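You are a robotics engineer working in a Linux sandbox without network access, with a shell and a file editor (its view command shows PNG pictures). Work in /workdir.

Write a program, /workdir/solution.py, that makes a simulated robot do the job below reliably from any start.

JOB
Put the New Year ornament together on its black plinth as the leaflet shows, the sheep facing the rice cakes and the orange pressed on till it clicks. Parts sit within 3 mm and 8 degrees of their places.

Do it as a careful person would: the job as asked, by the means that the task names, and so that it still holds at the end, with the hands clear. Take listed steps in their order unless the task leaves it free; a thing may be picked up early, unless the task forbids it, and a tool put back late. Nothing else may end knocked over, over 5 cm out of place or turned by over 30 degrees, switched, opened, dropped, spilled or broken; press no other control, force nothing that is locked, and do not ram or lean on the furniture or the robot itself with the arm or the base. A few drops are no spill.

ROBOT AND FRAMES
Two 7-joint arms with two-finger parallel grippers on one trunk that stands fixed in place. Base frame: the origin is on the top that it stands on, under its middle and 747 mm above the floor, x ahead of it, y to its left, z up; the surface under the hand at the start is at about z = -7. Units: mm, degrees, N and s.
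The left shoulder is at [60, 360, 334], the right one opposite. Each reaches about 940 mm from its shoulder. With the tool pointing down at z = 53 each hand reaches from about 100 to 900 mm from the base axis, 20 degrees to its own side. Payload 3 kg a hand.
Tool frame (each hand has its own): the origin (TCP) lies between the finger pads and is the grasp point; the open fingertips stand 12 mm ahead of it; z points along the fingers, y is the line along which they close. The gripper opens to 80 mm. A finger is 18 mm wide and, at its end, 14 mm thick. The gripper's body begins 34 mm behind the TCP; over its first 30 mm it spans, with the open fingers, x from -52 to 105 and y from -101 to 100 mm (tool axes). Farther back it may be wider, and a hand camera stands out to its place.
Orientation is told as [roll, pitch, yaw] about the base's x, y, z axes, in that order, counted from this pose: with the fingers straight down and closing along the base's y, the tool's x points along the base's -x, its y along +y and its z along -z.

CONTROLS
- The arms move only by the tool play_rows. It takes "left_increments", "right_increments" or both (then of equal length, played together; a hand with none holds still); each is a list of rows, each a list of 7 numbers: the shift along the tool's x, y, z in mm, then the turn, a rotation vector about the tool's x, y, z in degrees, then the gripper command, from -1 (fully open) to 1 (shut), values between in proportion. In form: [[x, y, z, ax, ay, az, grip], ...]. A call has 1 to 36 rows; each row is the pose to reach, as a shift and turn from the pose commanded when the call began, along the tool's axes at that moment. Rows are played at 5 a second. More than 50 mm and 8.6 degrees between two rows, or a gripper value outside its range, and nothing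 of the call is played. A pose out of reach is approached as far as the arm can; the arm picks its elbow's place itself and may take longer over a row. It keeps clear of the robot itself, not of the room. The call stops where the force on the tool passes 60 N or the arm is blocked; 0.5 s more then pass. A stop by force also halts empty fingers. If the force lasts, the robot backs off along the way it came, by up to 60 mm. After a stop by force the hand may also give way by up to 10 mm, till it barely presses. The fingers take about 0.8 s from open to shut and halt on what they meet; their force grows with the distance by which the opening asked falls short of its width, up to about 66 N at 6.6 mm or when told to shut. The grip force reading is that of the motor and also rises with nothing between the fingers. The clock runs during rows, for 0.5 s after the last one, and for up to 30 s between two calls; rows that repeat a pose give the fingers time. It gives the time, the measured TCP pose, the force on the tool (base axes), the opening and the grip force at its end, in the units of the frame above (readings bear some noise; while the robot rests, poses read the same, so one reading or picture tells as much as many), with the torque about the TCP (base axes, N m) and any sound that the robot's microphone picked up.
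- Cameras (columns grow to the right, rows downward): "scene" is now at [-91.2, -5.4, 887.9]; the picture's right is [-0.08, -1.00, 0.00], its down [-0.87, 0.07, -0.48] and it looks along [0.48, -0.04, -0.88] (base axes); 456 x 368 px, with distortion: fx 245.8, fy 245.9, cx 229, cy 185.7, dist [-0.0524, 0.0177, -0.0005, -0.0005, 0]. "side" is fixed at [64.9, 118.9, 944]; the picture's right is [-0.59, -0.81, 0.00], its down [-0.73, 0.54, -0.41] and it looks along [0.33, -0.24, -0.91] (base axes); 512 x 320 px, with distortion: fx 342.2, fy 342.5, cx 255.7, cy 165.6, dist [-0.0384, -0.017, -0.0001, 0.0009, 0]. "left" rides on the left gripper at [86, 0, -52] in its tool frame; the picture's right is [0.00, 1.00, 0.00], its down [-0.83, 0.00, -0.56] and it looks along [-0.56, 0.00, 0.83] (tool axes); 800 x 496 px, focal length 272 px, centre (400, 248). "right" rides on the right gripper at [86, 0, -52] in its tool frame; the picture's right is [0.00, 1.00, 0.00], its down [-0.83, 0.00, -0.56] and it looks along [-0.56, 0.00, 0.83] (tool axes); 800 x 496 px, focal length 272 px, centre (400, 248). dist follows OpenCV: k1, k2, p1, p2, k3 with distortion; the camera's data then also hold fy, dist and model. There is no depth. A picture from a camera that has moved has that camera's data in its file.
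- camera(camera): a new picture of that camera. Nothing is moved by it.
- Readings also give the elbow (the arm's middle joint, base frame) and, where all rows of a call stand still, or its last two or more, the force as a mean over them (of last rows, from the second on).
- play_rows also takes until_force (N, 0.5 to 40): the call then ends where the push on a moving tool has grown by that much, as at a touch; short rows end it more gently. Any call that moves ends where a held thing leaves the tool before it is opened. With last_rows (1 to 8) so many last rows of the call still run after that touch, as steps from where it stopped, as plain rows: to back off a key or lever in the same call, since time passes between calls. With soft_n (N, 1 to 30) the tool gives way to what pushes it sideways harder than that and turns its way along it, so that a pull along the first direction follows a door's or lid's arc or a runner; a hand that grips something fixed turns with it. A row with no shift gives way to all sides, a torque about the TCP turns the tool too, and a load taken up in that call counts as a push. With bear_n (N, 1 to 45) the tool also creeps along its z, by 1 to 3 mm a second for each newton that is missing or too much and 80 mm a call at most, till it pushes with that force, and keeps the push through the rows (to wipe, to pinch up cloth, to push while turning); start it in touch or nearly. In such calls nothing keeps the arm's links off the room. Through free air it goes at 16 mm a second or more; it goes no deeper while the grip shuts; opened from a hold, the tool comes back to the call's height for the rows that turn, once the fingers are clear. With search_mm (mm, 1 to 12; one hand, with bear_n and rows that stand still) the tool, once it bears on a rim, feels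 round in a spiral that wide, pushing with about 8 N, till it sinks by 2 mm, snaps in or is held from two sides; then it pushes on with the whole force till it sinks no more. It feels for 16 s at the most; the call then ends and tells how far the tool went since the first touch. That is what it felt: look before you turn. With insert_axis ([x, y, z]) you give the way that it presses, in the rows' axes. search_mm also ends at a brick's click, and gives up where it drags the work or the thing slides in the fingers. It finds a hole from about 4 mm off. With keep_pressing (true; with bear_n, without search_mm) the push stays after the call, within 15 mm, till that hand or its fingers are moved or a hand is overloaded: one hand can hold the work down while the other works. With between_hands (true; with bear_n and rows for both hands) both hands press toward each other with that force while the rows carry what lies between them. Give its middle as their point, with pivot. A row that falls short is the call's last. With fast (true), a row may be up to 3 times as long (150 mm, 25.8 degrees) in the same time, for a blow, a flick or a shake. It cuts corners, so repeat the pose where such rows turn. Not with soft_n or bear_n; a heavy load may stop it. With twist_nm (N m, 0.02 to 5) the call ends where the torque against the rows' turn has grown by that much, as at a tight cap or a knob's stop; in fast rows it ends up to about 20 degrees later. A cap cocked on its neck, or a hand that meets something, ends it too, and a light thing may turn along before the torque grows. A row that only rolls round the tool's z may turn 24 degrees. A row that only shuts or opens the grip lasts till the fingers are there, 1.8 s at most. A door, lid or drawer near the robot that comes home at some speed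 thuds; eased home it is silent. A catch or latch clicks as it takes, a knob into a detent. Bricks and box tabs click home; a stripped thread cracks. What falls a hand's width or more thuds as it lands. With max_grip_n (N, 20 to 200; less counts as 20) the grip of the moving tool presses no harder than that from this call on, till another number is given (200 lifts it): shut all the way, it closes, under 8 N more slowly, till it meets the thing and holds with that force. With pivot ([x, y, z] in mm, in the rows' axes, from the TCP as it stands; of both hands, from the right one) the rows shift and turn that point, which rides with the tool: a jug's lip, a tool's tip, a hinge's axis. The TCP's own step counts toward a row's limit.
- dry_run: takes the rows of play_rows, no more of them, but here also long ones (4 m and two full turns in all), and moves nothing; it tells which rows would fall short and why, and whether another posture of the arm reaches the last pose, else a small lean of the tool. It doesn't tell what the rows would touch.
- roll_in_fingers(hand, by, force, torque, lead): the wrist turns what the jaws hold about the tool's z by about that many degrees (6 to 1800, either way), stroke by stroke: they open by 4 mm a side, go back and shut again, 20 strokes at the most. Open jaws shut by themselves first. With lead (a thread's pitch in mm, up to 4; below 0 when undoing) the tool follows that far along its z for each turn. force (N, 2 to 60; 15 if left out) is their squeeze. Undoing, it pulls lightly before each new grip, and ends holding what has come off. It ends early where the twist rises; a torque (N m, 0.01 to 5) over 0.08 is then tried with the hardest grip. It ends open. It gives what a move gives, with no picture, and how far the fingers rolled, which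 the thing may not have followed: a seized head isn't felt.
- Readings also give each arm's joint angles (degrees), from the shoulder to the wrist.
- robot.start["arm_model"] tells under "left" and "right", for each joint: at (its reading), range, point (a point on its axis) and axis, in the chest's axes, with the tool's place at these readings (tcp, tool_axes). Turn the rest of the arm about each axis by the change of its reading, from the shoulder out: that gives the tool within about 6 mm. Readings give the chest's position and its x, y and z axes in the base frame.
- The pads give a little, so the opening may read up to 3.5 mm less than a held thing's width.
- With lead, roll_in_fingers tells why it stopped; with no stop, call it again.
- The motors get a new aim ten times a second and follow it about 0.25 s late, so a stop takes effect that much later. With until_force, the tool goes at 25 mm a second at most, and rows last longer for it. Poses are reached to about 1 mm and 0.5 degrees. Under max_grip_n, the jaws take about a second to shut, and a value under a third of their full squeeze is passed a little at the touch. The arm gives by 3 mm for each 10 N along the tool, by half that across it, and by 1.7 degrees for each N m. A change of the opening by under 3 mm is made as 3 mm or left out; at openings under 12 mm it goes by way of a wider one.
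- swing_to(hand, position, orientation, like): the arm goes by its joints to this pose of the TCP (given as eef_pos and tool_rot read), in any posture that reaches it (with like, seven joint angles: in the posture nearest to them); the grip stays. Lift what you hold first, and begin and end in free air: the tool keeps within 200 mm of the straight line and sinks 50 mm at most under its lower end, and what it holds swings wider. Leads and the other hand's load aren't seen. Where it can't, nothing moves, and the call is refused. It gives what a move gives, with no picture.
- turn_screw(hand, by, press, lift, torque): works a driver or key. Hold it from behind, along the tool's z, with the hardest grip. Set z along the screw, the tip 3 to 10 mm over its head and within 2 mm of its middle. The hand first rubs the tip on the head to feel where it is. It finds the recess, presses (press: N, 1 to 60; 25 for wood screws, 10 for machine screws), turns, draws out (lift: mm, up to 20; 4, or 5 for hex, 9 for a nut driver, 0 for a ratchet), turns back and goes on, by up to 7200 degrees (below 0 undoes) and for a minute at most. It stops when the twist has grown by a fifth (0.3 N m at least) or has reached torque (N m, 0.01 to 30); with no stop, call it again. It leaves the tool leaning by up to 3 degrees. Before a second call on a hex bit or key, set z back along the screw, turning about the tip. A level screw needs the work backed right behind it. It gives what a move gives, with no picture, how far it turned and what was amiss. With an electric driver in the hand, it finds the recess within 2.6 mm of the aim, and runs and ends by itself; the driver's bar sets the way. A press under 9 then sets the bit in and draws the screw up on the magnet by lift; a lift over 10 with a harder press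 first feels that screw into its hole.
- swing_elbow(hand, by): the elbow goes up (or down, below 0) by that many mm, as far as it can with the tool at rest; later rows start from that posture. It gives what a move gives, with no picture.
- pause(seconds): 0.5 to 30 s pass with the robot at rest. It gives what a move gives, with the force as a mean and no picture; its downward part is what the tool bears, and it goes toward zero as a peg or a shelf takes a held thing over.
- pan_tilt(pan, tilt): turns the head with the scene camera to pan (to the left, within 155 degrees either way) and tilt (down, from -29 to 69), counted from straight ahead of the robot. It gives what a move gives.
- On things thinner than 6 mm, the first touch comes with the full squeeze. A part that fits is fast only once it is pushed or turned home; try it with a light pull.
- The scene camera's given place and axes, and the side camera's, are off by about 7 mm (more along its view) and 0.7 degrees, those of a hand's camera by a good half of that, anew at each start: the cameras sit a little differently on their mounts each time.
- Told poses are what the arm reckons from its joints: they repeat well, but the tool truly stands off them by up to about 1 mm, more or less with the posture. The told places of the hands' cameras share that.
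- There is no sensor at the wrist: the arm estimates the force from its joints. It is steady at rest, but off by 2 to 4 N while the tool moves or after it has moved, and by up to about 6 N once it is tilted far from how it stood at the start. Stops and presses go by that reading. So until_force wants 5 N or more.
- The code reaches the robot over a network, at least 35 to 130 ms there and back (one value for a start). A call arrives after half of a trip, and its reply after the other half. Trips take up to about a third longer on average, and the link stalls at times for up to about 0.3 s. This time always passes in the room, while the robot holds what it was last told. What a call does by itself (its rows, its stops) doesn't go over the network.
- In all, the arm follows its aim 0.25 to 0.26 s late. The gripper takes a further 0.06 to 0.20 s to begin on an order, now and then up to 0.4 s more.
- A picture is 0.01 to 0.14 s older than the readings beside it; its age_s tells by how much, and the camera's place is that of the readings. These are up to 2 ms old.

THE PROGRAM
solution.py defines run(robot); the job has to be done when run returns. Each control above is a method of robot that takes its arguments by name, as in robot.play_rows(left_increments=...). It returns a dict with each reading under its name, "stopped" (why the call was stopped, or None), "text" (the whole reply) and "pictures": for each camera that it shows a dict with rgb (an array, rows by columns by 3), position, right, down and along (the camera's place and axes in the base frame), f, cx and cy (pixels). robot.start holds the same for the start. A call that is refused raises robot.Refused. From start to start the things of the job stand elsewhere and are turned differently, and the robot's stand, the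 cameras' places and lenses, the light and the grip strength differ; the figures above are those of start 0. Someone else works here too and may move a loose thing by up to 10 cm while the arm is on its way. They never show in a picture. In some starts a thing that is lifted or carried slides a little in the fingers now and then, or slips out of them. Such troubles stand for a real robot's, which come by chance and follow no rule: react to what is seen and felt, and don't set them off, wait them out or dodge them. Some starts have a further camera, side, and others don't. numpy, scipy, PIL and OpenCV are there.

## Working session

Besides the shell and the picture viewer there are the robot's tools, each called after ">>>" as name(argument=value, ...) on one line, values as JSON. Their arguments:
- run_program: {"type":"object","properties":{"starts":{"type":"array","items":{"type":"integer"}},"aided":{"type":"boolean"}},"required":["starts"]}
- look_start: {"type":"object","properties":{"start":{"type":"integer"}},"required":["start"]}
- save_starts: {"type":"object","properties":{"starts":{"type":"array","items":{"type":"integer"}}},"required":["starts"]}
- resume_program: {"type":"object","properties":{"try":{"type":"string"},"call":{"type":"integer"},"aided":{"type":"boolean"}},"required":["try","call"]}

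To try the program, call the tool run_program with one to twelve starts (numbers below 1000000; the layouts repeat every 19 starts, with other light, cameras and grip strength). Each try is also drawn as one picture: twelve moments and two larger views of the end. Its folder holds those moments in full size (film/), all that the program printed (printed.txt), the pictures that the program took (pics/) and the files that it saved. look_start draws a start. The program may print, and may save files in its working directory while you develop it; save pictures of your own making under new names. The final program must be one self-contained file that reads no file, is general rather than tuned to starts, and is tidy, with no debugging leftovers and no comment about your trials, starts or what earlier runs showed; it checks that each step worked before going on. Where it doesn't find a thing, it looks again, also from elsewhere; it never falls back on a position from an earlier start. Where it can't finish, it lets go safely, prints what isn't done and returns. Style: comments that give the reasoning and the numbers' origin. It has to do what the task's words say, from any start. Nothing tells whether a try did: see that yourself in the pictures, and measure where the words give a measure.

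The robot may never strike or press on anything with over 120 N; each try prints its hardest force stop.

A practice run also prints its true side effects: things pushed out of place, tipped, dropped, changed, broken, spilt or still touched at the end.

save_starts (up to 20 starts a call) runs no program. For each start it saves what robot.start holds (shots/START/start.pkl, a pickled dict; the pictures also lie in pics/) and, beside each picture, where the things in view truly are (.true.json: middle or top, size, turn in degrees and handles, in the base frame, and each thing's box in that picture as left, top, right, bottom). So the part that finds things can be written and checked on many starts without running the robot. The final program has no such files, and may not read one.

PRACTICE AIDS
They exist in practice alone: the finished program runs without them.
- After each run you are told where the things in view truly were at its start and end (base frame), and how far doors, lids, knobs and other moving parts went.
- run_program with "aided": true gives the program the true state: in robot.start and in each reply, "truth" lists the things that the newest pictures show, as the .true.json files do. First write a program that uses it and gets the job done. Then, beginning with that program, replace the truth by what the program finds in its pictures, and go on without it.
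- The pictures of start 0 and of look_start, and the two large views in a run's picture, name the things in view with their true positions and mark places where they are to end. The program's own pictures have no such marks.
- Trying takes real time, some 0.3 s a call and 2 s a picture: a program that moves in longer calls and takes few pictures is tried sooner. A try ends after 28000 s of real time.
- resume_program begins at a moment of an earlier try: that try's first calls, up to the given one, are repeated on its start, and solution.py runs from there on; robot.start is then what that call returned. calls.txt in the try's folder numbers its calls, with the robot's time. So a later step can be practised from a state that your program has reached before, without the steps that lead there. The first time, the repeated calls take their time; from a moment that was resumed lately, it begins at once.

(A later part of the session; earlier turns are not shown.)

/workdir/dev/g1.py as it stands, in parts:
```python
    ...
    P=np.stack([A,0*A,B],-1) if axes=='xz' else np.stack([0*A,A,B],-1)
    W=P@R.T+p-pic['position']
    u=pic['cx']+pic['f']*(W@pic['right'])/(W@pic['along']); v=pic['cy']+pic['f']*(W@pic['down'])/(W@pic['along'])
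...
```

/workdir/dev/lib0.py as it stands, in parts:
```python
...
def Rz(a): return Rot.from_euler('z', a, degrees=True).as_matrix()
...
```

View /workdir/v/a.png

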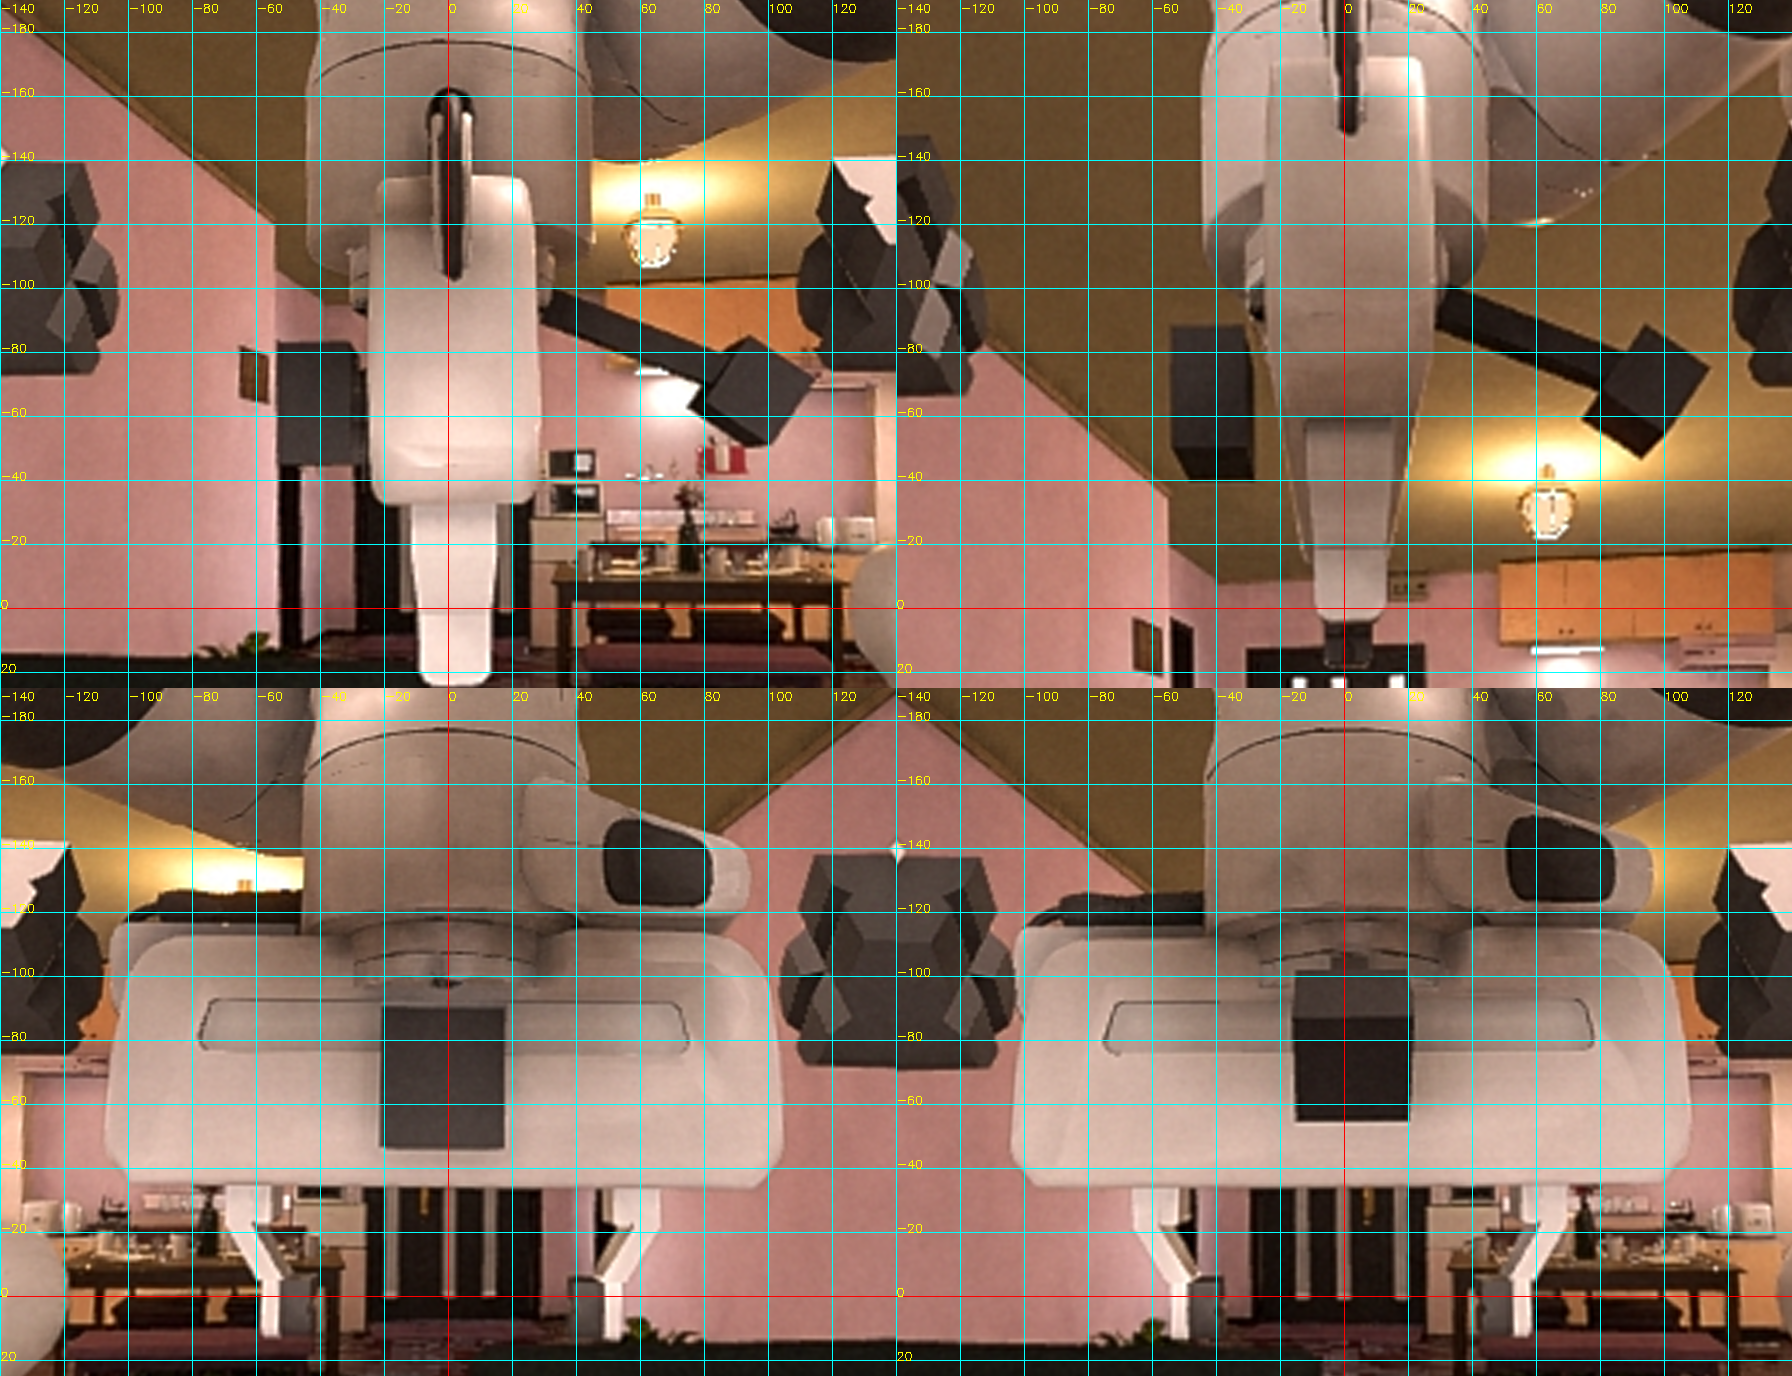

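```bash
cd /workdir; cat > dev/k1.py <<'EOF'
import sys; sys.path.insert(0,'dev')
from lib0 import *
st=pickle.load(open('shots/0/start.pkl','rb'))
Q=pickle.load(open('runs/005_start0/Q.pkl','rb'))
def fk(h,q):
    m=st['arm_model'][h]; R=np.eye(3); t=np.zeros(3); ax=[];pt=[]
    for i in range(7):
        a=np.array(m['axis'][i]); a/=np.linalg.norm(a); p=np.array(m['point'][i])+[0,0,334.1]
        ax.append(R@a); pt.append(R@p+t)
        Ri=Rot.from_rotvec(a*np.radians(q[i]-m['at'][i])).as_matrix()
        t=R@(p-Ri@p)+t; R=R@Ri
    P=R@(np.array(m['tcp'])+[0,0,334.1])+t; RR=R@np.array(m['tool_axes']).T
    ax=np.array(ax);pt=np.array(pt)
    return P,RR,np.vstack([np.cross(ax,P-pt).T/1000,ax.T]),pt,ax
np.set_printoptions(precision=1,suppress=True,linewidth=150)
for h in ('left','right'):
    P,R,J,pt,ax=fk(h,[0]*7); print(h,P,R,pt,ax,sep='\n')
prev={}
for h,p,R,(pm,Rm),q in Q[:62]:
    q=np.array(q)
    if h in prev:
        q0=prev[h].copy(); Pa,Ra,*_=fk(h,q0); Pb,Rb,*_=fk(h,q); w=Rot.from_matrix(Ra.T@Rb).as_rotvec()
        for k in range(1,41):
            pk=Pa+(Pb-Pa)*k/40; Rk=Ra@Rot.from_rotvec(w*k/40).as_matrix()
            for it in range(2):
                P,RR,J,*_=fk(h,q0); e=np.r_[(pk-P)/1000,Rot.from_matrix(Rk@RR.T).as_rotvec()]
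                q0+=np.degrees(np.linalg.pinv(J)@e)
        if np.abs(q-prev[h]).max()>3: print(h[0],q,'pred-real',q0-q,'fkerr',Pb-pm)
    prev[h]=q
EOF
python3 dev/k1.py
```

```text
left
[ -27.8  360.  1241.1]
[[ 1.  0.  0.]
 [-0.  1. -0.]
 [-0.  0.  1.]]
[[  60.   360.   334.1]
 [  60.   360.   334.1]
 [  60.1  360.   650.1]
 [ 142.6  360.   650.1]
 [  60.1  360.  1034.1]
 [  60.1  360.  1034.1]
 [ -27.8  360.  1141.1]]
[[ 0.  0. -1.]
 [ 0.  1.  0.]
 [-0. -0. -1.]
 [ 0.  1.  0.]
 [-0.  0. -1.]
 [ 0.  1.  0.]
 [-0.  0. -1.]]
right
[ -28.1 -360.1 1241.1]
[[ 1. -0. -0.]
 [ 0.  1. -0.]
 [ 0.  0.  1.]]
[[  60.  -360.   334.1]
 [  60.  -360.   334.1]
 [  60.  -360.   650.2]
 [ 142.5 -360.   650.2]
 [  60.  -360.1 1034.1]
 [  60.  -360.1 1034.1]
 [ -28.1 -360.1 1141.1]]
[[ 0.  0.  1.]
 [ 0.  1.  0.]
 [-0. -0.  1.]
 [-0.  1.  0.]
 [-0. -0.  1.]
 [-0.  1.  0.]
 [-0. -0.  1.]]
l [ 17.6 -25.8  15.6 136.8   7.2  68.4  29. ] pred-real [ 0.2  0.  -0.2  0.  -0.1 -0.   0.1] fkerr [-0.  -0.   0.4]
r [ 53.6 -35.9 -20.5 145.4  33.9  46.5 -75. ] pred-real [ 0.5 -0.1 -0.4  0.  -0.3 -0.2  0.2] fkerr [-0.4 -0.2 -0.2]
r [  65.6  -38.1  -36.   155.    55.3   35.8 -101.5] pred-real [ 0.2 -0.1 -0.2  0.  -0.2 -0.2  0.1] fkerr [-0.4  0.1 -0.5]
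l [ 32.9 -25.    2.1 137.1   0.9  67.8 -55.6] pred-real [ 0.1  0.  -0.1  0.  -0.1 -0.   0. ] fkerr [-0.2 -0.2  0.4]
r [ 53.3 -35.5 -20.4 144.9  34.   47.1 -74.7] pred-real [ 0.1 -0.  -0.1  0.  -0.1 -0.   0.1] fkerr [ 0.  -0.   0.2]
r [  65.8  -38.1  -36.   155.1   56.2   35.3 -102.1] pred-real [ 0. -0. -0.  0. -0. -0.  0.] fkerr [-0.2  0.   0.6]
l [  0.5 -29.3  30.3 136.7  15.2  69.7 112.3] pred-real [  63.6    1.5  -55.6    0.1  -27.6   -0.7 -336.2] fkerr [-0.2  0.2 -0.5]
r [ 53.  -35.5 -20.2 144.9  34.   47.3 -75. ] pred-real [ 0.2 -0.1 -0.2  0.  -0.2 -0.1  0.1] fkerr [0.3 0.1 0.4]
r [  66.8  -38.7  -36.9  155.1   55.1   34.6 -101.7] pred-real [-1.3  0.6  1.1 -0.2  1.1  0.8 -0.7] fkerr [ 0.3 -0.3  0.4]
l [  9.3 -27.5  22.8 137.2  11.3  68.5  70.4] pred-real [-0. -0.  0. -0.  0.  0. -0.] fkerr [-0.2 -0.5  0.2]
r [ 54.1 -35.7 -21.3 145.1  33.8  46.8 -74.9] pred-real [ 0.1 -0.  -0.1  0.  -0.1 -0.   0.1] fkerr [ 0.2 -0.4  0. ]
r [  66.1  -38.2  -36.2  155.    54.9   35.2 -101. ] pred-real [ 0.2 -0.1 -0.1  0.  -0.1 -0.1  0.1] fkerr [-0.1 -0.  -0.4]
l [  0.5 -28.9  30.3 136.4  15.   70.2 112.3] pred-real [ 0.  0. -0.  0. -0. -0.  0.] fkerr [-0.4 -0.1 -0.4]
r [  3.3 -37.8  12.  143.3   7.7  73.9  11.2] pred-real [-0.1 -0.   0.  -0.   0.   0.  -0. ] fkerr [ 0.1 -0.1  0. ]
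l [  4.9 -64.6 -38.7 146.7 -33.8  91.7 -15.2] pred-real [-0.8  0.5  0.4  0.1  0.5 -0.5 -0.6] fkerr [-0.1 -0.1 -0.3]
r [ 10.9 -38.   11.5 153.7   7.8  64.   -5.4] pred-real [-0.1 -0.   0.1 -0.   0.   0.  -0. ] fkerr [-0.1 -0.1  0.5]
r [ 18.6 -34.6  11.2 162.3   8.   52.  -21.3] pred-real [-0.1 -0.   0.1 -0.   0.1  0.  -0. ] fkerr [-0.1 -0.  -0. ]
r [ 25.9 -26.   11.  168.1   8.1  37.8 -36.4] pred-real [-0.1 -0.   0.1 -0.   0.1  0.  -0. ] fkerr [ 0.1 -0.2  0.2]
r [ 31.7 -15.6   8.4 149.1  21.   58.2 -34.5] pred-real [-0.3 -0.   0.3 -0.   0.1  0.  -0.1] fkerr [ 0.1 -0.   0.1]
r [ 33.8  -3.7   7.9 131.4  33.9  74.4 -30.4] pred-real [ 0.1  0.  -0.1  0.  -0.  -0.   0. ] fkerr [-0.2 -0.1  0.2]
r [ 34.2   8.3   9.3 115.2  47.9  86.8 -23.2] pred-real [ 0.2 -0.  -0.3 -0.   0.   0.  -0. ] fkerr [-0.1 -0.1 -0. ]
r [ 38.9   0.   13.9 131.5  57.2  56.7 -37.2] pred-real [ 0.3  0.  -0.3 -0.  -0.  -0.   0. ] fkerr [-0.5  0.1 -0.2]
r [ 45.8   0.6  21.1 139.2  86.6  26.2 -65.5] pred-real [ 0.2 -0.  -0.2 -0.   0.   0.  -0. ] fkerr [ 0.4 -0.   0.4]
r [  60.3    9.1   12.4  133.2  156.4   17.7 -140.2] pred-real [-4.5  0.2  4.4 -0.1  0.7 -0.3 -1.3] fkerr [-0.1  0.1  0.1]
r [ 159.4    7.   -89.6  139.6  164.3   -0.5 -106.9] pred-real [-102.6   -7.6   94.     0.3   34.5    0.2  -45.5] fkerr [-0.1  0.1  0.2]
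r [163.2   6.6 -95.  139.4 164.9  -6.9 -99.8] pred-real [-0.4 -0.1 -0.4 -0.2  3.  -0.1 -3.7] fkerr [ 0.3 -0.6  0. ]
r [ 114.3    2.8  -48.1  134.8  164.8  -15.3 -108.8] pred-real [ 6.6  0.6 -7.9 -0.3  4.7  0.1 -5.3] fkerr [-0.3 -0.   0. ]
r [  44.6   11.2   20.7  121.6  163.1  -32.7 -135.1] pred-real [ 46.3   1.2 -53.4  -0.6  22.4   0.7 -21.9] fkerr [0.3 0.  0.2]
r [ 120.1   23.   -52.8  119.7  163.5  -33.1 -100.4] pred-real [-50.6  -8.2  60.5   4.5 -33.3  -7.9  30.6] fkerr [-0.3 -0.4 -0. ]
r [122.3  24.8 -54.7 119.8 162.9 -32.9 -96.1] pred-real [ 0.2  0.1 -0.2 -0.   0.3  0.  -0.3] fkerr [-0.3  0.2  0.5]
r [ 125.4   27.1  -59.3  121.9  163.2  -32.7 -119.6] pred-real [-5.1 -3.5  7.9  0.9 -9.2 -1.2  8.9] fkerr [ 0.1 -0.   0.4]
r [ 127.4   29.6  -62.8  123.2  164.2  -32.9 -143.5] pred-real [-4.5 -3.9  7.4  0.9 -9.6 -1.2  9.4] fkerr [ 0.  -0.2  0.1]
r [ 126.9   26.5  -57.9  129.5  145.8  -31.5 -146.8] pred-real [ 3.   2.9 -5.  -1.   7.3  1.3 -7.2] fkerr [ 0.5 -0.4  0.1]
r [ 141.5   20.2  -70.6  136.9  143.1  -21.3 -110.3] pred-real [  1.6   3.3  -4.7  -1.8  12.4   1.2 -13.3] fkerr [-0.4 -0.4 -0.2]
r [162.5  30.9 -88.1 145.7 146.   -4.8 -71.4] pred-real [ -1.1  -1.3  -2.8  -2.1  14.7  -1.  -18.6] fkerr [ 0.7 -0.4  0.3]
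r [163.7  33.3 -91.6 145.5 162.7  -2.  -78.7] pred-real [ 0.5  1.7  2.1  1.2 -9.2  0.8 12.2] fkerr [ 0.2 -0.2  0.3]
r [113.2  11.1 -42.1 128.6 150.2 -18.1 -97.4] pred-real [ 1.9  0.5 -2.6 -0.4  3.1  0.2 -3.3] fkerr [ 0.  -0.4  0.3]
r [  64.6   19.2    4.2  110.   164.7  -32.3 -131.3] pred-real [ 12.3   0.4 -15.7  -0.5  10.8   0.5  -9.9] fkerr [ 0.1 -0.1  0.3]
r [  59.9   15.9    6.8  114.7  164.7  -32.5 -127.4] pred-real [ 3.  -0.  -3.7 -0.1  2.1  0.2 -1.9] fkerr [-0.  -0.1  0. ]
r [  54.5   13.4   10.6  118.1  164.5  -32.5 -124.8] pred-real [ 3.8 -0.1 -4.5 -0.1  2.1  0.2 -2. ] fkerr [-0.6 -0.1  0. ]
r [  50.6   12.2   13.3  119.9  164.8  -32.5 -123.6] pred-real [ 2.6 -0.1 -3.  -0.1  1.3  0.1 -1.3] fkerr [ 0.1 -0.4 -0.2]
r [  60.7   13.1    4.2  119.1  164.7  -32.7 -122.3] pred-real [-7.1  0.2  8.3  0.3 -3.8 -0.4  3.7] fkerr [-0.2  0.1  0.2]
```

```bash
cd /workdir; cat > dev/rect.py <<'EOF'
import numpy as np, cv2
def rect(pic,O,U,V,ur,vr,sc=4,grid=10):
    a=np.arange(ur[0]*sc,ur[1]*sc)/sc; b=np.arange(vr[1]*sc,vr[0]*sc,-1)/sc
    A,B=np.meshgrid(a,b)
    W=np.array(O)+A[...,None]*U+B[...,None]*V-pic['position']
    u=pic['cx']+pic['f']*(W@pic['right'])/(W@pic['along']); v=pic['cy']+pic['f']*(W@pic['down'])/(W@pic['along'])
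    im=cv2.remap(pic['rgb'],u.astype('f4'),v.astype('f4'),cv2.INTER_CUBIC); g=im.copy()
    for x in range(int(np.ceil(ur[0]/grid)*grid),int(ur[1]),grid):
        X=int((x-ur[0])*sc); cv2.line(g,(X,0),(X,im.shape[0]),(0,255,255),1)
    for y in range(int(np.ceil(vr[0]/grid)*grid),int(vr[1]),grid):
        Y=int((vr[1]-y)*sc); cv2.line(g,(0,Y),(im.shape[1],Y),(0,255,255),1)
    im=cv2.addWeighted(im,.7,g,.3,0)
    for x in range(int(np.ceil(ur[0]/grid)*grid),int(ur[1]),grid): cv2.putText(im,str(x),(int((x-ur[0])*sc)-8,12),0,.35,(255,255,0))
    for y in range(int(np.ceil(vr[0]/grid)*grid),int(vr[1]),grid): cv2.putText(im,str(y),(0,int((vr[1]-y)*sc)+3),0,.35,(255,255,0))
    return im
EOF
cat > dev/g2.py <<'EOF'
import sys; sys.path.insert(0,'dev')
from lib0 import *; from rect import *
L=pickle.load(open('runs/003_start0/log.pkl','rb'))
s=207/220; R=Rz(7)*s; O=np.array([352,-97,-7.])
T=[]
for i,z in ((4,24),(6,24),(4,50),(6,50)):
    T.append(rect(L[i][2],O+[0,0,z*s],R[:,0],R[:,1],(-120,120),(-75,75)))
cv2.imwrite('v/a.png',np.vstack([np.hstack(T[:2]),np.hstack(T[2:])])[...,::-1])
EOF
python3 dev/g2.py
```

```text
(no output)
```

View /workdir/v/a.png

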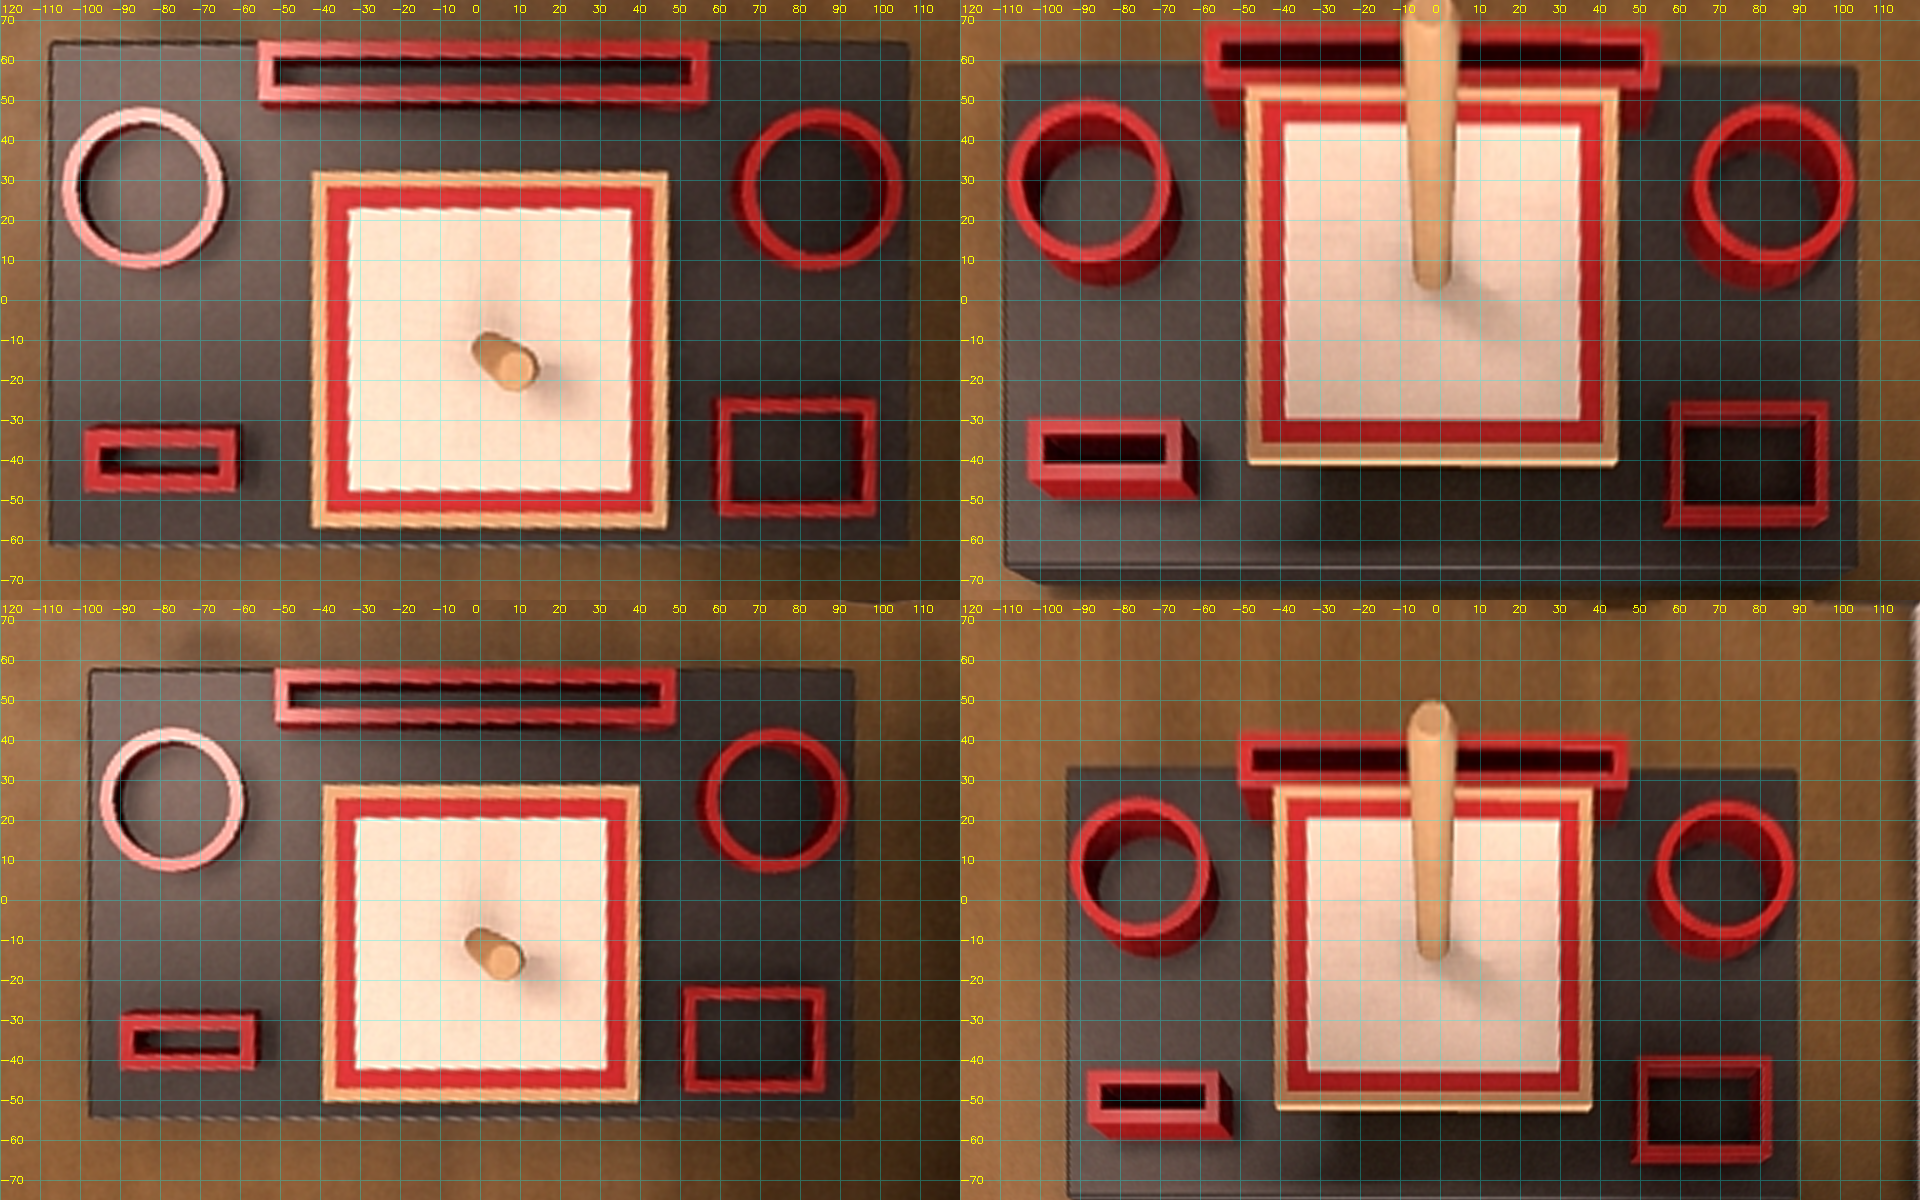

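```bash
cd /workdir; mkdir -p src
cat > src/10_geometry.py <<'EOF'
import itertools

import cv2
import numpy as np
from scipy.spatial import ConvexHull, cKDTree
from scipy.spatial.transform import Rotation


# ---------------------------------------------------------------- geometry
# A pose is a 4 x 4 matrix; lengths are in mm and angles in degrees.

def frame(shift=(0, 0, 0), turn=(0, 0, 0)):
    """The pose with this origin and this rotation vector."""
    pose = np.eye(4)
    pose[:3, :3] = Rotation.from_rotvec(turn, degrees=True).as_matrix()
    pose[:3, 3] = shift
    return pose


def spin(angle):
    return frame(turn=(0, 0, angle))


def raised(pose, height):
    return frame((0, 0, height)) @ pose


def carry(pose, points):
    return np.asarray(points, float) @ pose[:3, :3].T + pose[:3, 3]


def turn_of(pose):
    return Rotation.from_matrix(pose[:3, :3]).as_rotvec(degrees=True)


def heading(pose):
    return np.degrees(np.arctan2(pose[1, 0], pose[0, 0]))


def angle_between(a, b):
    return np.degrees(np.arctan2(np.linalg.norm(np.cross(a, b)), np.dot(a, b)))


def turn_between(a, b):
    """The shortest rotation vector that takes direction a to direction b."""
    axis = np.cross(a, b)
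    return axis / max(norm(axis), 1e-9) * angle_between(a, b)


def wrap(angle):
    return (angle + 180) % 360 - 180


inv, norm = np.linalg.inv, np.linalg.norm
UP = np.array([0., 0., 1.])
DOWN = np.diag([-1., 1., -1., 1.])  # the tool's axes at roll = pitch = yaw = 0


def box(x, y, z):
    """Corners of a box; each side is a (from, to) pair, or one number for that much either way."""
    return np.array(list(itertools.product(*[(-a, a) if np.isscalar(a) else a for a in (x, y, z)])), float)


def lathe(profile, at=(0, 0), sides=24):
    """Points of the solid that a list of (radius, height) sweeps round an upright axis."""
    a = np.arange(sides) * 2 * np.pi / sides
    return np.vstack([np.c_[at[0] + r * np.cos(a), at[1] + r * np.sin(a), np.full(sides, z)] for r, z in profile])


def walls(at, inner, thick, z):
    """The four walls round a rectangular opening with these half sizes."""
    (a, b), shift = inner, (*at, 0)
    return [p + shift for s in (-1, 1) for p in (box(a + thick, (s * b, s * (b + thick)), z),
                                                 box((s * a, s * (a + thick)), b, z))]


def ring(at, inner, outer, z, sides=24):
    points = lathe([(r, h) for r in (inner, outer) for h in z], at, sides).reshape(4, sides, 3)
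    return [points[:, [k - 1, k]].reshape(-1, 3) for k in range(sides)]


class Shape:
    """A solid made of painted convex pieces; it serves both for seeing and for keeping clear."""

    def __init__(self, pieces, scale=1.0):
        self.paints = [paint for paint, _ in pieces]
        planes, edges, triangles = [], [], []
        for k, (_, points) in enumerate(pieces):
            points = np.asarray(points, float) * scale
            hull = ConvexHull(points)
            faces = hull.equations
            planes.append(faces[np.unique(faces.round(4), axis=0, return_index=True)[1]])
            triangles.append(points[hull.simplices])
            for corner in range(3):
                other = hull.neighbors[:, corner]
                real = (other > np.arange(len(faces))) & ((faces[:, :3] * faces[other, :3]).sum(1) < 1 - 1e-6)
                ends = points[np.delete(hull.simplices[real], corner, 1)].reshape(-1, 6)
                edges.append(np.c_[ends, faces[real], faces[other[real]], np.full(len(ends), k)])
        self.first = np.cumsum([0] + [len(p) for p in planes[:-1]])
        self.planes = np.vstack(planes).astype(np.float32)
        self.edges = np.vstack(edges)  # two ends, the two planes that meet there, the piece
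        self.triangles = np.vstack(triangles)
        self.corners = np.unique(self.triangles.reshape(-1, 3), axis=0)

    def distance(self, points):
        """Signed distance of points from the solid (a little too small off its corners)."""
        heights = points.astype(np.float32) @ self.planes[:, :3].T + self.planes[:, 3]
        return np.maximum.reduceat(heights, self.first, axis=1).min(1)

    def cast(self, origin, rays):
        """For each ray, how many of its lengths away it meets the solid (or inf), and which piece."""
        slope = rays.astype(np.float32) @ self.planes[:, :3].T
        slope[slope == 0] = 1e-9
        reach = -(self.planes[:, :3] @ origin.astype(np.float32) + self.planes[:, 3]) / slope
        enter = np.maximum.reduceat(np.where(slope < 0, reach, 0), self.first, axis=1)
        leave = np.minimum.reduceat(np.where(slope > 0, reach, np.inf), self.first, axis=1)
        enter[(enter >= leave) | (enter <= 0)] = np.inf
        return enter.min(1), enter.argmin(1)

    def cloud(self, spacing):
        """Points all over the surface, about that far apart."""
        points = []
        for a, b, c in self.triangles:
            n = int(max(norm(a - b), norm(b - c), norm(c - a)) / spacing * 1.5) + 1
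            i, j = np.triu_indices(n + 1)
            points.append(a + np.outer(i / n, b - a) + np.outer(1 - j / n, c - a))
        points = np.vstack(points)
        return points[np.unique(np.round(points / spacing), axis=0, return_index=True)[1]]


EOF
cat > src/30_arm.py <<'EOF'
# ---------------------------------------------------------------- the arms

SIDE = {'left': 1, 'right': -1}
OPEN = 80.0
ROW_MM, ROW_DEGREES = 40.0, 8.0  # a little under the limits of play_rows

# The hand in the tool frame, from the robot's description and from pictures taken by the other hand.
HAND = Shape([
    ('white', np.vstack([box(19, 100, (-34, -35)), box(23, 104, (-45, -46)), box(32, 104, (-95, -128))])),
    ('black', box((-53, -25), 17, (-84, -43))),  # the small box opposite the camera
    ('black', np.array([[x, y, z] for x, z in ((73, -62), (96, -46), (116, -70), (95, -88), (30, -102), (30, -86))
                        for y in (-15, 15)])),  # the camera on its stalk
    ('white', lathe([(46, -105), (46, -200)], sides=12)),  # the last link
    ('white', box(28, (0, 92), (-160, -112)))])  # and the buttons on it
# One finger, with its pad's face at y = 0.
FINGER = Shape([('black', box(9, (0, 14), (-7, 12))),
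                ('white', np.vstack([box(9.5, (5, 14.5), (-6, -7)), box(11, (4, 26.5), (-22, -35))]))])


def finger_frames(gap):
    return [spin(a) @ frame((0, gap / 2, 0)) for a in (0, 180)]


def tool_pose(position, yaw=0.0, lean=(0, 0, 0)):
    """The tool pointing down, turned by yaw and then leant by a level rotation vector."""
    return frame(position, lean) @ spin(yaw) @ DOWN


def unfold(pose):
    """The inverse of tool_pose, as one vector: position, yaw, lean."""
    lean = turn_between(-UP, pose[:3, 2])
    return np.r_[pose[:3, 3], heading(frame(turn=-lean) @ pose @ DOWN), lean]


def line(start, goal, extra_turn=0, step=ROW_MM):
    """Poses from start to goal, a row apart. Lean and yaw change apart, so the hand never leans more
    than at one of the ends; extra_turn (+-360) takes the yaw the long way round."""
    a = unfold(start)
    change = unfold(goal) - a
    change[3] = wrap(change[3]) + extra_turn
    rows = int(max(norm(change[:3]) / step, (abs(change[3]) + norm(change[4:])) / ROW_DEGREES)) + 1
    steps = a + np.outer(np.arange(1, rows + 1) / rows, change)
    poses = np.tile(np.eye(4), (rows, 1, 1))
    turns = Rotation.from_rotvec(steps[:, 4:], degrees=True) * Rotation.from_euler('z', steps[:, 3], degrees=True)
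    poses[:, :3, :3], poses[:, :3, 3] = turns.as_matrix() @ DOWN[:3, :3], steps[:, :3]
    return list(poses)


class Kinematics:
    """One arm's joints, from robot.start['arm_model']."""

    def __init__(self, start, side):
        model, chest = start['arm_model'][side], np.eye(4)
        chest[:3, :3], chest[:3, 3] = np.transpose(start['chest axes']), start['chest position']
        self.rest, self.limits = np.array(model['at']), np.array(model['range']).T
        self.points = carry(chest, model['point'])
        self.axes = np.array(model['axis']) @ chest[:3, :3].T
        self.axes /= norm(self.axes, axis=1)[:, None]
        self.cross = np.cross(np.eye(3), self.axes[:, None])
        tool = frame(model['tcp'])
        tool[:3, :3] = Rotation.from_matrix(np.transpose(model['tool_axes'])).as_matrix()
        self.tool = chest @ tool

    def forward(self, joints):
        """The tool's pose, and a point on each joint's axis and its direction."""
        a = np.radians(joints - self.rest)[:, None, None]
        moves = np.tile(np.eye(4), (7, 1, 1))
        moves[:, :3, :3] += np.sin(a) * self.cross + (1 - np.cos(a)) * self.cross @ self.cross
        moves[:, :3, 3] = self.points - np.einsum('kij,kj->ki', moves[:, :3, :3], self.points)
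        for k in range(1, 7):
            moves[k] = moves[k - 1] @ moves[k]
        points = np.einsum('kij,kj->ki', moves[:, :3, :3], self.points) + moves[:, :3, 3]
        return moves[6] @ self.tool, points, np.einsum('kij,kj->ki', moves[:, :3, :3], self.axes)

    def follow(self, joints, poses, margin=3.0):
        """The joint angles along a path, or None where they near a limit or the wrist would flip.
        Like the robot's own controller it takes the smallest joint step each time."""
        track, joints = [], np.array(joints, float)
        low = np.minimum(self.limits[0] + margin, joints - 0.5)
        high = np.maximum(self.limits[1] - margin, joints + 0.5)
        for goal in poses:
            before = joints.copy()
            for _ in range(3):
                pose, points, axes = self.forward(joints)
                miss = goal[:3, :3] @ pose[:3, :3].T
                error = np.r_[(goal[:3, 3] - pose[:3, 3]) / 1000, (miss - miss.T)[[2, 0, 1], [1, 2, 0]] / 2]
                if norm(error) < 1e-3:
                    break
                jacobian = np.vstack([np.cross(axes, pose[:3, 3] - points).T / 1000, axes.T])
                joints = joints + np.degrees(jacobian.T @ np.linalg.solve(jacobian @ jacobian.T + 1e-6 * np.eye(6), error))
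            if np.abs(joints - before).max() > 24 or (joints < low).any() or (joints > high).any():
                return None
            track.append(joints)
        return track

    def balls(self, joints):
        """Centres and radii of balls that cover the links from the elbow to the wrist."""
        tool, points, axes = self.forward(joints)
        elbow, wrist, across = points[3], points[5], axes[5]
        along = axes[4] * np.sign(axes[4] @ (wrist - elbow))
        motor = points[6] - 115 * tool[:3, 2]
        centres = [elbow, wrist - 300 * along, wrist - 210 * along, wrist, motor]
        centres += [wrist - back * along + side * across for back in (0, 70, 140) for side in (-78, 78)]
        return np.array(centres), np.array([115, 70, 70, 62, 62, 55, 55, 42, 42, 42, 42])


class Room:
    """What the arm has to keep clear of: the table's plane and points on everything else."""

    def __init__(self, table, clouds):
        self.table, self.points = table, np.vstack(clouds)
        self.tree = cKDTree(self.points)

    def hand_clearance(self, pose, gap):
        """Distances of the hand's body and of its fingers from the room."""
        local = carry(inv(pose), self.points[self.tree.query_ball_point(carry(pose, (0, 0, -80)), 175)])
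        local = local[(np.abs(local - (30, 0, -95)) < (115, 135, 135)).all(1)]
        body = carry(pose, HAND.corners)[:, 2].min() - self.table
        if len(local):
            body = min(body, HAND.distance(local).min())
        fingers = np.inf
        near = local[(np.abs(local - (0, 0, -10)) < (30, 85, 45)).all(1)]
        for finger in finger_frames(gap):
            fingers = min(fingers, carry(pose @ finger, FINGER.corners)[:, 2].min() - self.table)
            if len(near):
                fingers = min(fingers, FINGER.distance(carry(inv(finger), near)).min())
        return body, fingers

    def arm_clearance(self, centres, radii):
        return (np.minimum(self.tree.query(centres, distance_upper_bound=200)[0], centres[:, 2] - self.table) - radii).min()


class Arm:
    """One arm and its hand: where they are, and the calls that move them."""

    def __init__(self, robot, side):
        self.robot, self.side, self.model = robot, side, Kinematics(robot.start, side)
        self.opening = OPEN
        self.note(robot.start)

    def note(self, reply, aim=None):
        """Take the readings; aim is the pose that was commanded, from which the next rows count."""
        self.reply = reply
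        self.pose = frame(reply[self.side + '_eef_pos'])
        self.pose[:3, :3] = Rotation.from_euler('xyz', reply[self.side + '_tool_rot'], degrees=True).as_matrix()
        self.pose = self.pose @ DOWN
        self.aim = self.pose if aim is None else aim
        self.joints = np.array(reply[self.side + '_joint angles'])
        self.gap, self.force = reply[self.side + '_finger_gap'], np.array(reply[self.side + '_force'])

    def rows(self, poses):
        steps = [inv(self.aim) @ pose for pose in poses]
        grip = 1 - 2 * self.opening / OPEN
        return {self.side + '_increments': [[*map(float, step[:3, 3]), *map(float, turn_of(step)), grip] for step in steps]}

    def play(self, poses, **options):
        """Go through the poses; returns why it stopped early, or None."""
        for k in range(0, len(poses), 20):  # 20 rows turn by less than half a turn
            part = poses[k:k + 20]
            reply = self.robot.play_rows(**self.rows(part), **options)
            self.note(reply)
            if reply['stopped']:
                return reply['stopped']
        return None

    def posture(self, bearing, yaw=0.0, elbow=0.0):
        """Joints that hold the hand about 410 mm up, well over the leaflet, pointing down with this yaw
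        and at this bearing from the shoulder."""
        mirror = -SIDE[self.side]
        joints = np.array([mirror * (bearing - elbow * 0.8), -30, mirror * elbow, 137, 0, 73, 0], float)
        joints[6] = mirror * (bearing - yaw)
        return joints

    def swing(self, joints):
        pose = self.model.forward(joints)[0]
        angles = Rotation.from_matrix((pose @ DOWN)[:3, :3]).as_euler('xyz', degrees=True)
        self.note(self.robot.swing_to(hand=self.side, position=pose[:3, 3].tolist(), orientation=angles.tolist(),
                                      like=joints.tolist()))


EOF
cat > dev/collect.py <<'EOF'
import pickle, time
CAM = np.array([86., 0, -52]); ALONG = np.array([-0.5618, 0, 0.8273])
def run(robot):
    arms = {s: Arm(robot, s) for s in SIDE}
    log = []; truth = {}
    def learn(o):
        for t in o.get('truth') or []: truth[(t['name'], tuple(np.round(np.array(t['centre'][:2]) / 60)))] = t
    learn(robot.start)
    def snap(a, tag):
        o = robot.camera(camera=a.side); learn(o)
        log.append(dict(tag=tag, side=a.side, pic=o['pictures'][a.side], pose=a.pose.copy(), gap=a.gap, joints=a.joints))
    for a in arms.values():
        a.play(line(a.pose, raised(a.pose, 370 - a.pose[2, 3])))
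    for a in arms.values():
        a.swing(a.posture(50 * SIDE[a.side])); print(a.side, a.pose[:3, 3], a.joints)
    o = robot.camera(camera='scene'); learn(o); log.append(dict(tag='scene', pic=o['pictures']['scene']))
    clouds = []; table = 0
    for t in truth.values():
        if 'size' not in t: continue
        P = frame(t['centre']) @ spin(t['yaw']); h = np.array(t['size']) / 2
        if 'leaflet' in t['name']:
            pts = np.vstack([box(h[0], h[1], (-h[2], -h[2] + 1)), box(h[0], (20, 60), (h[2] - 1, h[2]))]); table = t['foot_top_z'][0]
        elif t['tilt']: pts = box(45, 45, 20)
        else: pts = box(*h)
        clouds.append(carry(P, Shape([('x', pts)]).cloud(10)))
    for y in (360, -360): clouds.append(Shape([('x', lathe([(90, 0), (75, 400)], (60, y), 12))]).cloud(25))
    clouds.append(Shape([('x', lathe([(60, 0), (40, 600)], (-20, 0), 12))]).cloud(25))
    room = Room(table, clouds)
    def ok(a, path):
        tr = a.model.follow(a.joints, path)
        if tr is None: return False
        return all(min(room.hand_clearance(p, 80)) > 12 and room.arm_clearance(*a.model.balls(q)) > 5 for p, q in zip(path, tr))
    def look(a, target, dist, yaw, pitch, tag):
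        P = spin(yaw) @ frame(turn=(0, pitch, 0)) @ DOWN
        P[:3, 3] = np.array(target) - P[:3, :3] @ (ALONG * dist + CAM)
        for z in (0, 200, 260):
            A = raised(a.pose, max(0, z - a.pose[2, 3])); B = raised(P, max(0, z - P[2, 3]))
            for extra in (0, 360, -360):
                path = line(a.pose, A) + line(A, B, extra) + line(B, P)
                if len(path) < 50 and ok(a, path):
                    st = a.play(path + [P, P])
                    e = inv(P) @ a.pose
                    print(tag, a.side, 'err', np.round(e[:3, 3], 1), np.round(norm(turn_of(e)), 2), st, a.joints)
                    snap(a, tag); return True
        return False
    pl = [t for t in truth.values() if 'plinth' in t['name']][0]; c = np.array([*pl['centre'][:2], table + 25])
    rng = np.random.default_rng(int(abs(c[0] * 7 + c[1])))
    for side, a in arms.items():
        s = SIDE[side]
        a.swing(a.posture(-10 * s))
        look(a, (370, 330 * s, table), 420, 0, 34, 'survey'); look(a, (370, 40 * s, table), 420, 0, 34, 'survey')
        b = -45 * s
        for dy, pitch, d in ((0, 34, 230), (-85, 0, 190), (0, 0, 170), (85, 0, 190)):
            for dd in (0, 30, 60):
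                if look(a, c, d + dd, b + dy, pitch, 'plinth'): break
        for t in list(truth.values()):
            if t['name'].split()[-1] not in ('cake', 'screen', 'decoration', 'sign', 'sheep', 'orange'): continue
            dist = np.hypot(t['centre'][0] - 60, t['centre'][1] - 360 * s); other = np.hypot(t['centre'][0] - 60, t['centre'][1] + 360 * s)
            mine = (dist < other and dist > 300) or (other <= 300)
            if not mine: continue
            n = 0; want = 2 if t['name'].split()[-1] in ('decoration', 'sheep', 'sign', 'screen') else 1
            for k in range(30):
                if look(a, t['centre'], rng.uniform(115, 150) + 3 * k + (40 if 'screen' in t['name'] else 0), rng.uniform(-130, 130), rng.choice([0, 0, 25]), t['name']): n += 1
                if n == want: break
        up = raised(a.pose, 340 - a.pose[2, 3]); a.play(line(a.pose, up))
        a.swing(a.posture(50 * s))
    pickle.dump((log, list(truth.values())), open('log.pkl', 'wb'))
EOF
cat > dev/build.sh <<'EOF'
#!/bin/sh
cd /workdir; cat src/*.py $@ > solution.py; python3 -m py_compile solution.py
EOF
chmod +x dev/build.sh; dev/build.sh dev/collect.py; python3 - <<'EOF'
import pickle,time
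from solution import *
class R: start=pickle.load(open('shots/0/start.pkl','rb'))
for s in SIDE:
    a=Arm(R,s)
    for b,y,e in ((0,0,0),(50,0,0),(-30,60,0),(0,0,30)):
        q=a.posture(b,y,e); P=a.model.forward(q)[0]; print(s,q,unfold(P).round(1))
    t=time.time(); tr=a.model.follow(a.joints,line(a.pose,tool_pose((350,0,100),90,(20,0,0)))); print(len(tr),tr[-1],time.time()-t)
EOF
```

```text
left [ -0. -30.   0. 137.   0.  73.   0.] [452.9 359.8 408.7  -0.    0.    0.   -0. ]
left [-50. -30.   0. 137.   0.  73. -50.] [312.8 660.7 408.7  -0.   -0.    0.    0. ]
left [ 30. -30.   0. 137.   0.  73.  90.] [400.2 163.5 408.7  60.    0.    0.   -0. ]
left [ 24. -30. -30. 137.   0.  73.   0.] [455.7 390.3 383.4   2.1 -14.6   2.8   0. ]
Traceback (most recent call last):
  File "<stdin>", line 8, in <module>
TypeError: object of type 'NoneType' has no len()
```

>>> run_program(starts=[0], aided=true)

```text
start 0: the program ran to its end; ended at 131 s after 68 calls; force stops 0; side effects: none; picture: runs/006_start0/film.png
truly, at the start (base frame, mm): ornament plinth middle [352.0, -97.0, 42.0], turned 7.0 degrees; large rice cake middle [294.0, 104.0, 9.0], turned -81.0 degrees; small rice cake middle [355.0, -311.0, 8.0], turned -81.0 degrees; gold screen middle [472.0, -355.0, 53.0], turned -81.0 degrees; bamboo decoration middle [381.0, 53.0, 31.0], turned 26.0 degrees; bamboo decoration middle [520.0, -327.0, 31.0], turned -40.0 degrees; greeting sign middle [383.0, 118.0, 29.0], turned -81.0 degrees; clay sheep middle [446.0, -216.0, 12.0], turned -15.0 degrees; wooden orange middle [253.0, 240.0, 4.0], turned 164.0 degrees; ornament leaflet middle [593.0, -62.0, 126.0], turned -82.0 degrees; rice cake board middle [330.0, 148.0, 4.0],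 turned -81.0 degrees; blue t-shirt middle [415.0, 420.0, 4.0], its own corners (two of the hem, then the upper outer ends) [[530.0, 462.0, 4.0], [540.0, 396.0, 1.0], [455.0, 353.0, 2.0], [435.0, 497.0, 4.0]], the middle of its top edge [537.0, 441.0, 0.0], 27% lying open; gold screen board middle [409.0, -346.0, 4.0], turned -81.0 degrees; yuzu soap middle [611.0, 456.0, 12.0], turned -81.0 degrees
truly, at the end (base frame, mm): ornament plinth middle [352.0, -97.0, 42.0], turned 7.0 degrees; large rice cake middle [294.0, 104.0, 9.0], turned -81.0 degrees; small rice cake middle [355.0, -311.0, 8.0], turned -81.0 degrees; gold screen middle [472.0, -355.0, 53.0], turned -81.0 degrees; bamboo decoration middle [381.0, 53.0, 31.0], turned 26.0 degrees; bamboo decoration middle [520.0, -327.0, 31.0], turned -40.0 degrees; greeting sign middle [383.0, 118.0, 29.0], turned -81.0 degrees; clay sheep middle [446.0, -216.0, 12.0], turned -15.0 degrees; wooden orange middle [253.0, 240.0, 4.0], turned 164.0 degrees
left [312.5 661.1 408.8] [-49.2 -29.9  -0.7 136.9  -0.3  73.1 -49.7]
right [ 312.  -661.4  409.1] [-49.4 -29.9  -0.6 136.8  -0.3  73.2 -49.6]
survey left err [ 0.2  0.2 -0.2] 0.18 None [  7.7 -11.2  -3.9 130.6   1.5  94.5   3.7]
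survey left err [ 0.2 -0.4 -1.2] 0.29 None [ 22.1   5.3  12.6 112.5  17.8  91.1  30.9]
plinth left err [-0.1 -0.1  0.3] 0.41 None [38.8 40.1 20.3 86.9 -5.6 88.1 15.2]
plinth left err [-0.2  0.1 -0.8] 0.51 None [ 19.8  21.5  34.5 129.1 -20.9  35.2 -60.2]
plinth left err [0.2 0.  0.8] 0.22 None [ 34.7  15.1  22.5 134.2 -10.8  32.   20.6]
plinth left err [-0.6 -0.6 -0.5] 0.36 None [ 50.2  19.    9.  128.   -5.3  33.6 103. ]
large rice cake left err [-0.8 -0.1 -0.3] 0.23 None [ 47.1   9.6   0.9 161.3   0.4   9.   -9.2]
small rice cake left err [-0.2  0.  -0.3] 0.41 None [  56.2   51.2   13.1   80.8  -13.3   49.4 -158.6]
bamboo decoration left err [0.7 0.2 0.2] 0.18 None [ 56.5  12.6 -11.8 146.2   7.2  21.7   8.1]
bamboo decoration left err [0.1 0.4 0.7] 0.3 None [ 40.4  13.3   4.7 146.9  -4.2  19.9 -72.5]
greeting sign left err [ 0.  -0.5 -0.7] 0.17 None [ 41.5   9.7  -3.  153.1   2.3  17.2 -37.8]
greeting sign left err [ 0.  -0.2 -0.6] 0.36 None [ 30.5   7.2   4.8 154.8  -2.5  17.8  69.5]
survey right err [ 0.2 -1.1 -0.2] 0.36 None [  7.7 -11.4  -3.9 130.9   1.4  94.1   3.6]
survey right err [-0.2  0.4 -0.2] 0.1 None [ 22.1   5.4  12.7 112.4  17.5  91.1  30.9]
plinth right err [0.4 0.6 0.3] 0.41 None [ 26.5  16.4  16.7 123.7  -5.1  75.    1.8]
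plinth right err [-0.5 -0.3 -0. ] 0.25 None [ 30.2  -1.2  14.8 158.2   0.6  22.7  84.4]
plinth right err [-0.7  0.5  0.4] 0.28 None [ 33.2  -5.9   9.2 162.1   2.3  23.9  -4.5]
plinth right err [0.5 0.6 0.4] 0.25 None [ 35.2  -0.8   3.8 157.8   0.5  22.9 -91.3]
gold screen right err [ 0.5 -0.2 -0.1] 0.48 None [  9.   -0.5  -7.9 154.6  -0.9  26.2  41.3]
gold screen right err [-0.5  0.7  0.1] 0.45 None [  3.2   8.7 -11.2 137.6  23.7  54.7  27. ]
bamboo decoration right err [0.4 0.6 0.1] 0.28 None [ 14.1  11.1  -9.2 145.    4.   23.9 -42.1]
bamboo decoration right err [-0.9  0.  -0.4] 0.34 None [ 16.1  12.6 -10.9 143.8   6.4  24.3 -26.2]
clay sheep right err [0.2 0.1 0. ] 0.15 None [ 26.6  10.1  -5.  153.3   2.6  16.6 -64.4]
clay sheep right err [-0.1  0.5 -0.1] 0.24 None [ 42.6  11.5 -12.5 142.7 -28.8  42.4 -36.3]
wooden orange right err [-0.1  0.9 -0.6] 0.23 None [  60.7   35.9   11.3  109.7  -11.3   35.6 -197.6]
```

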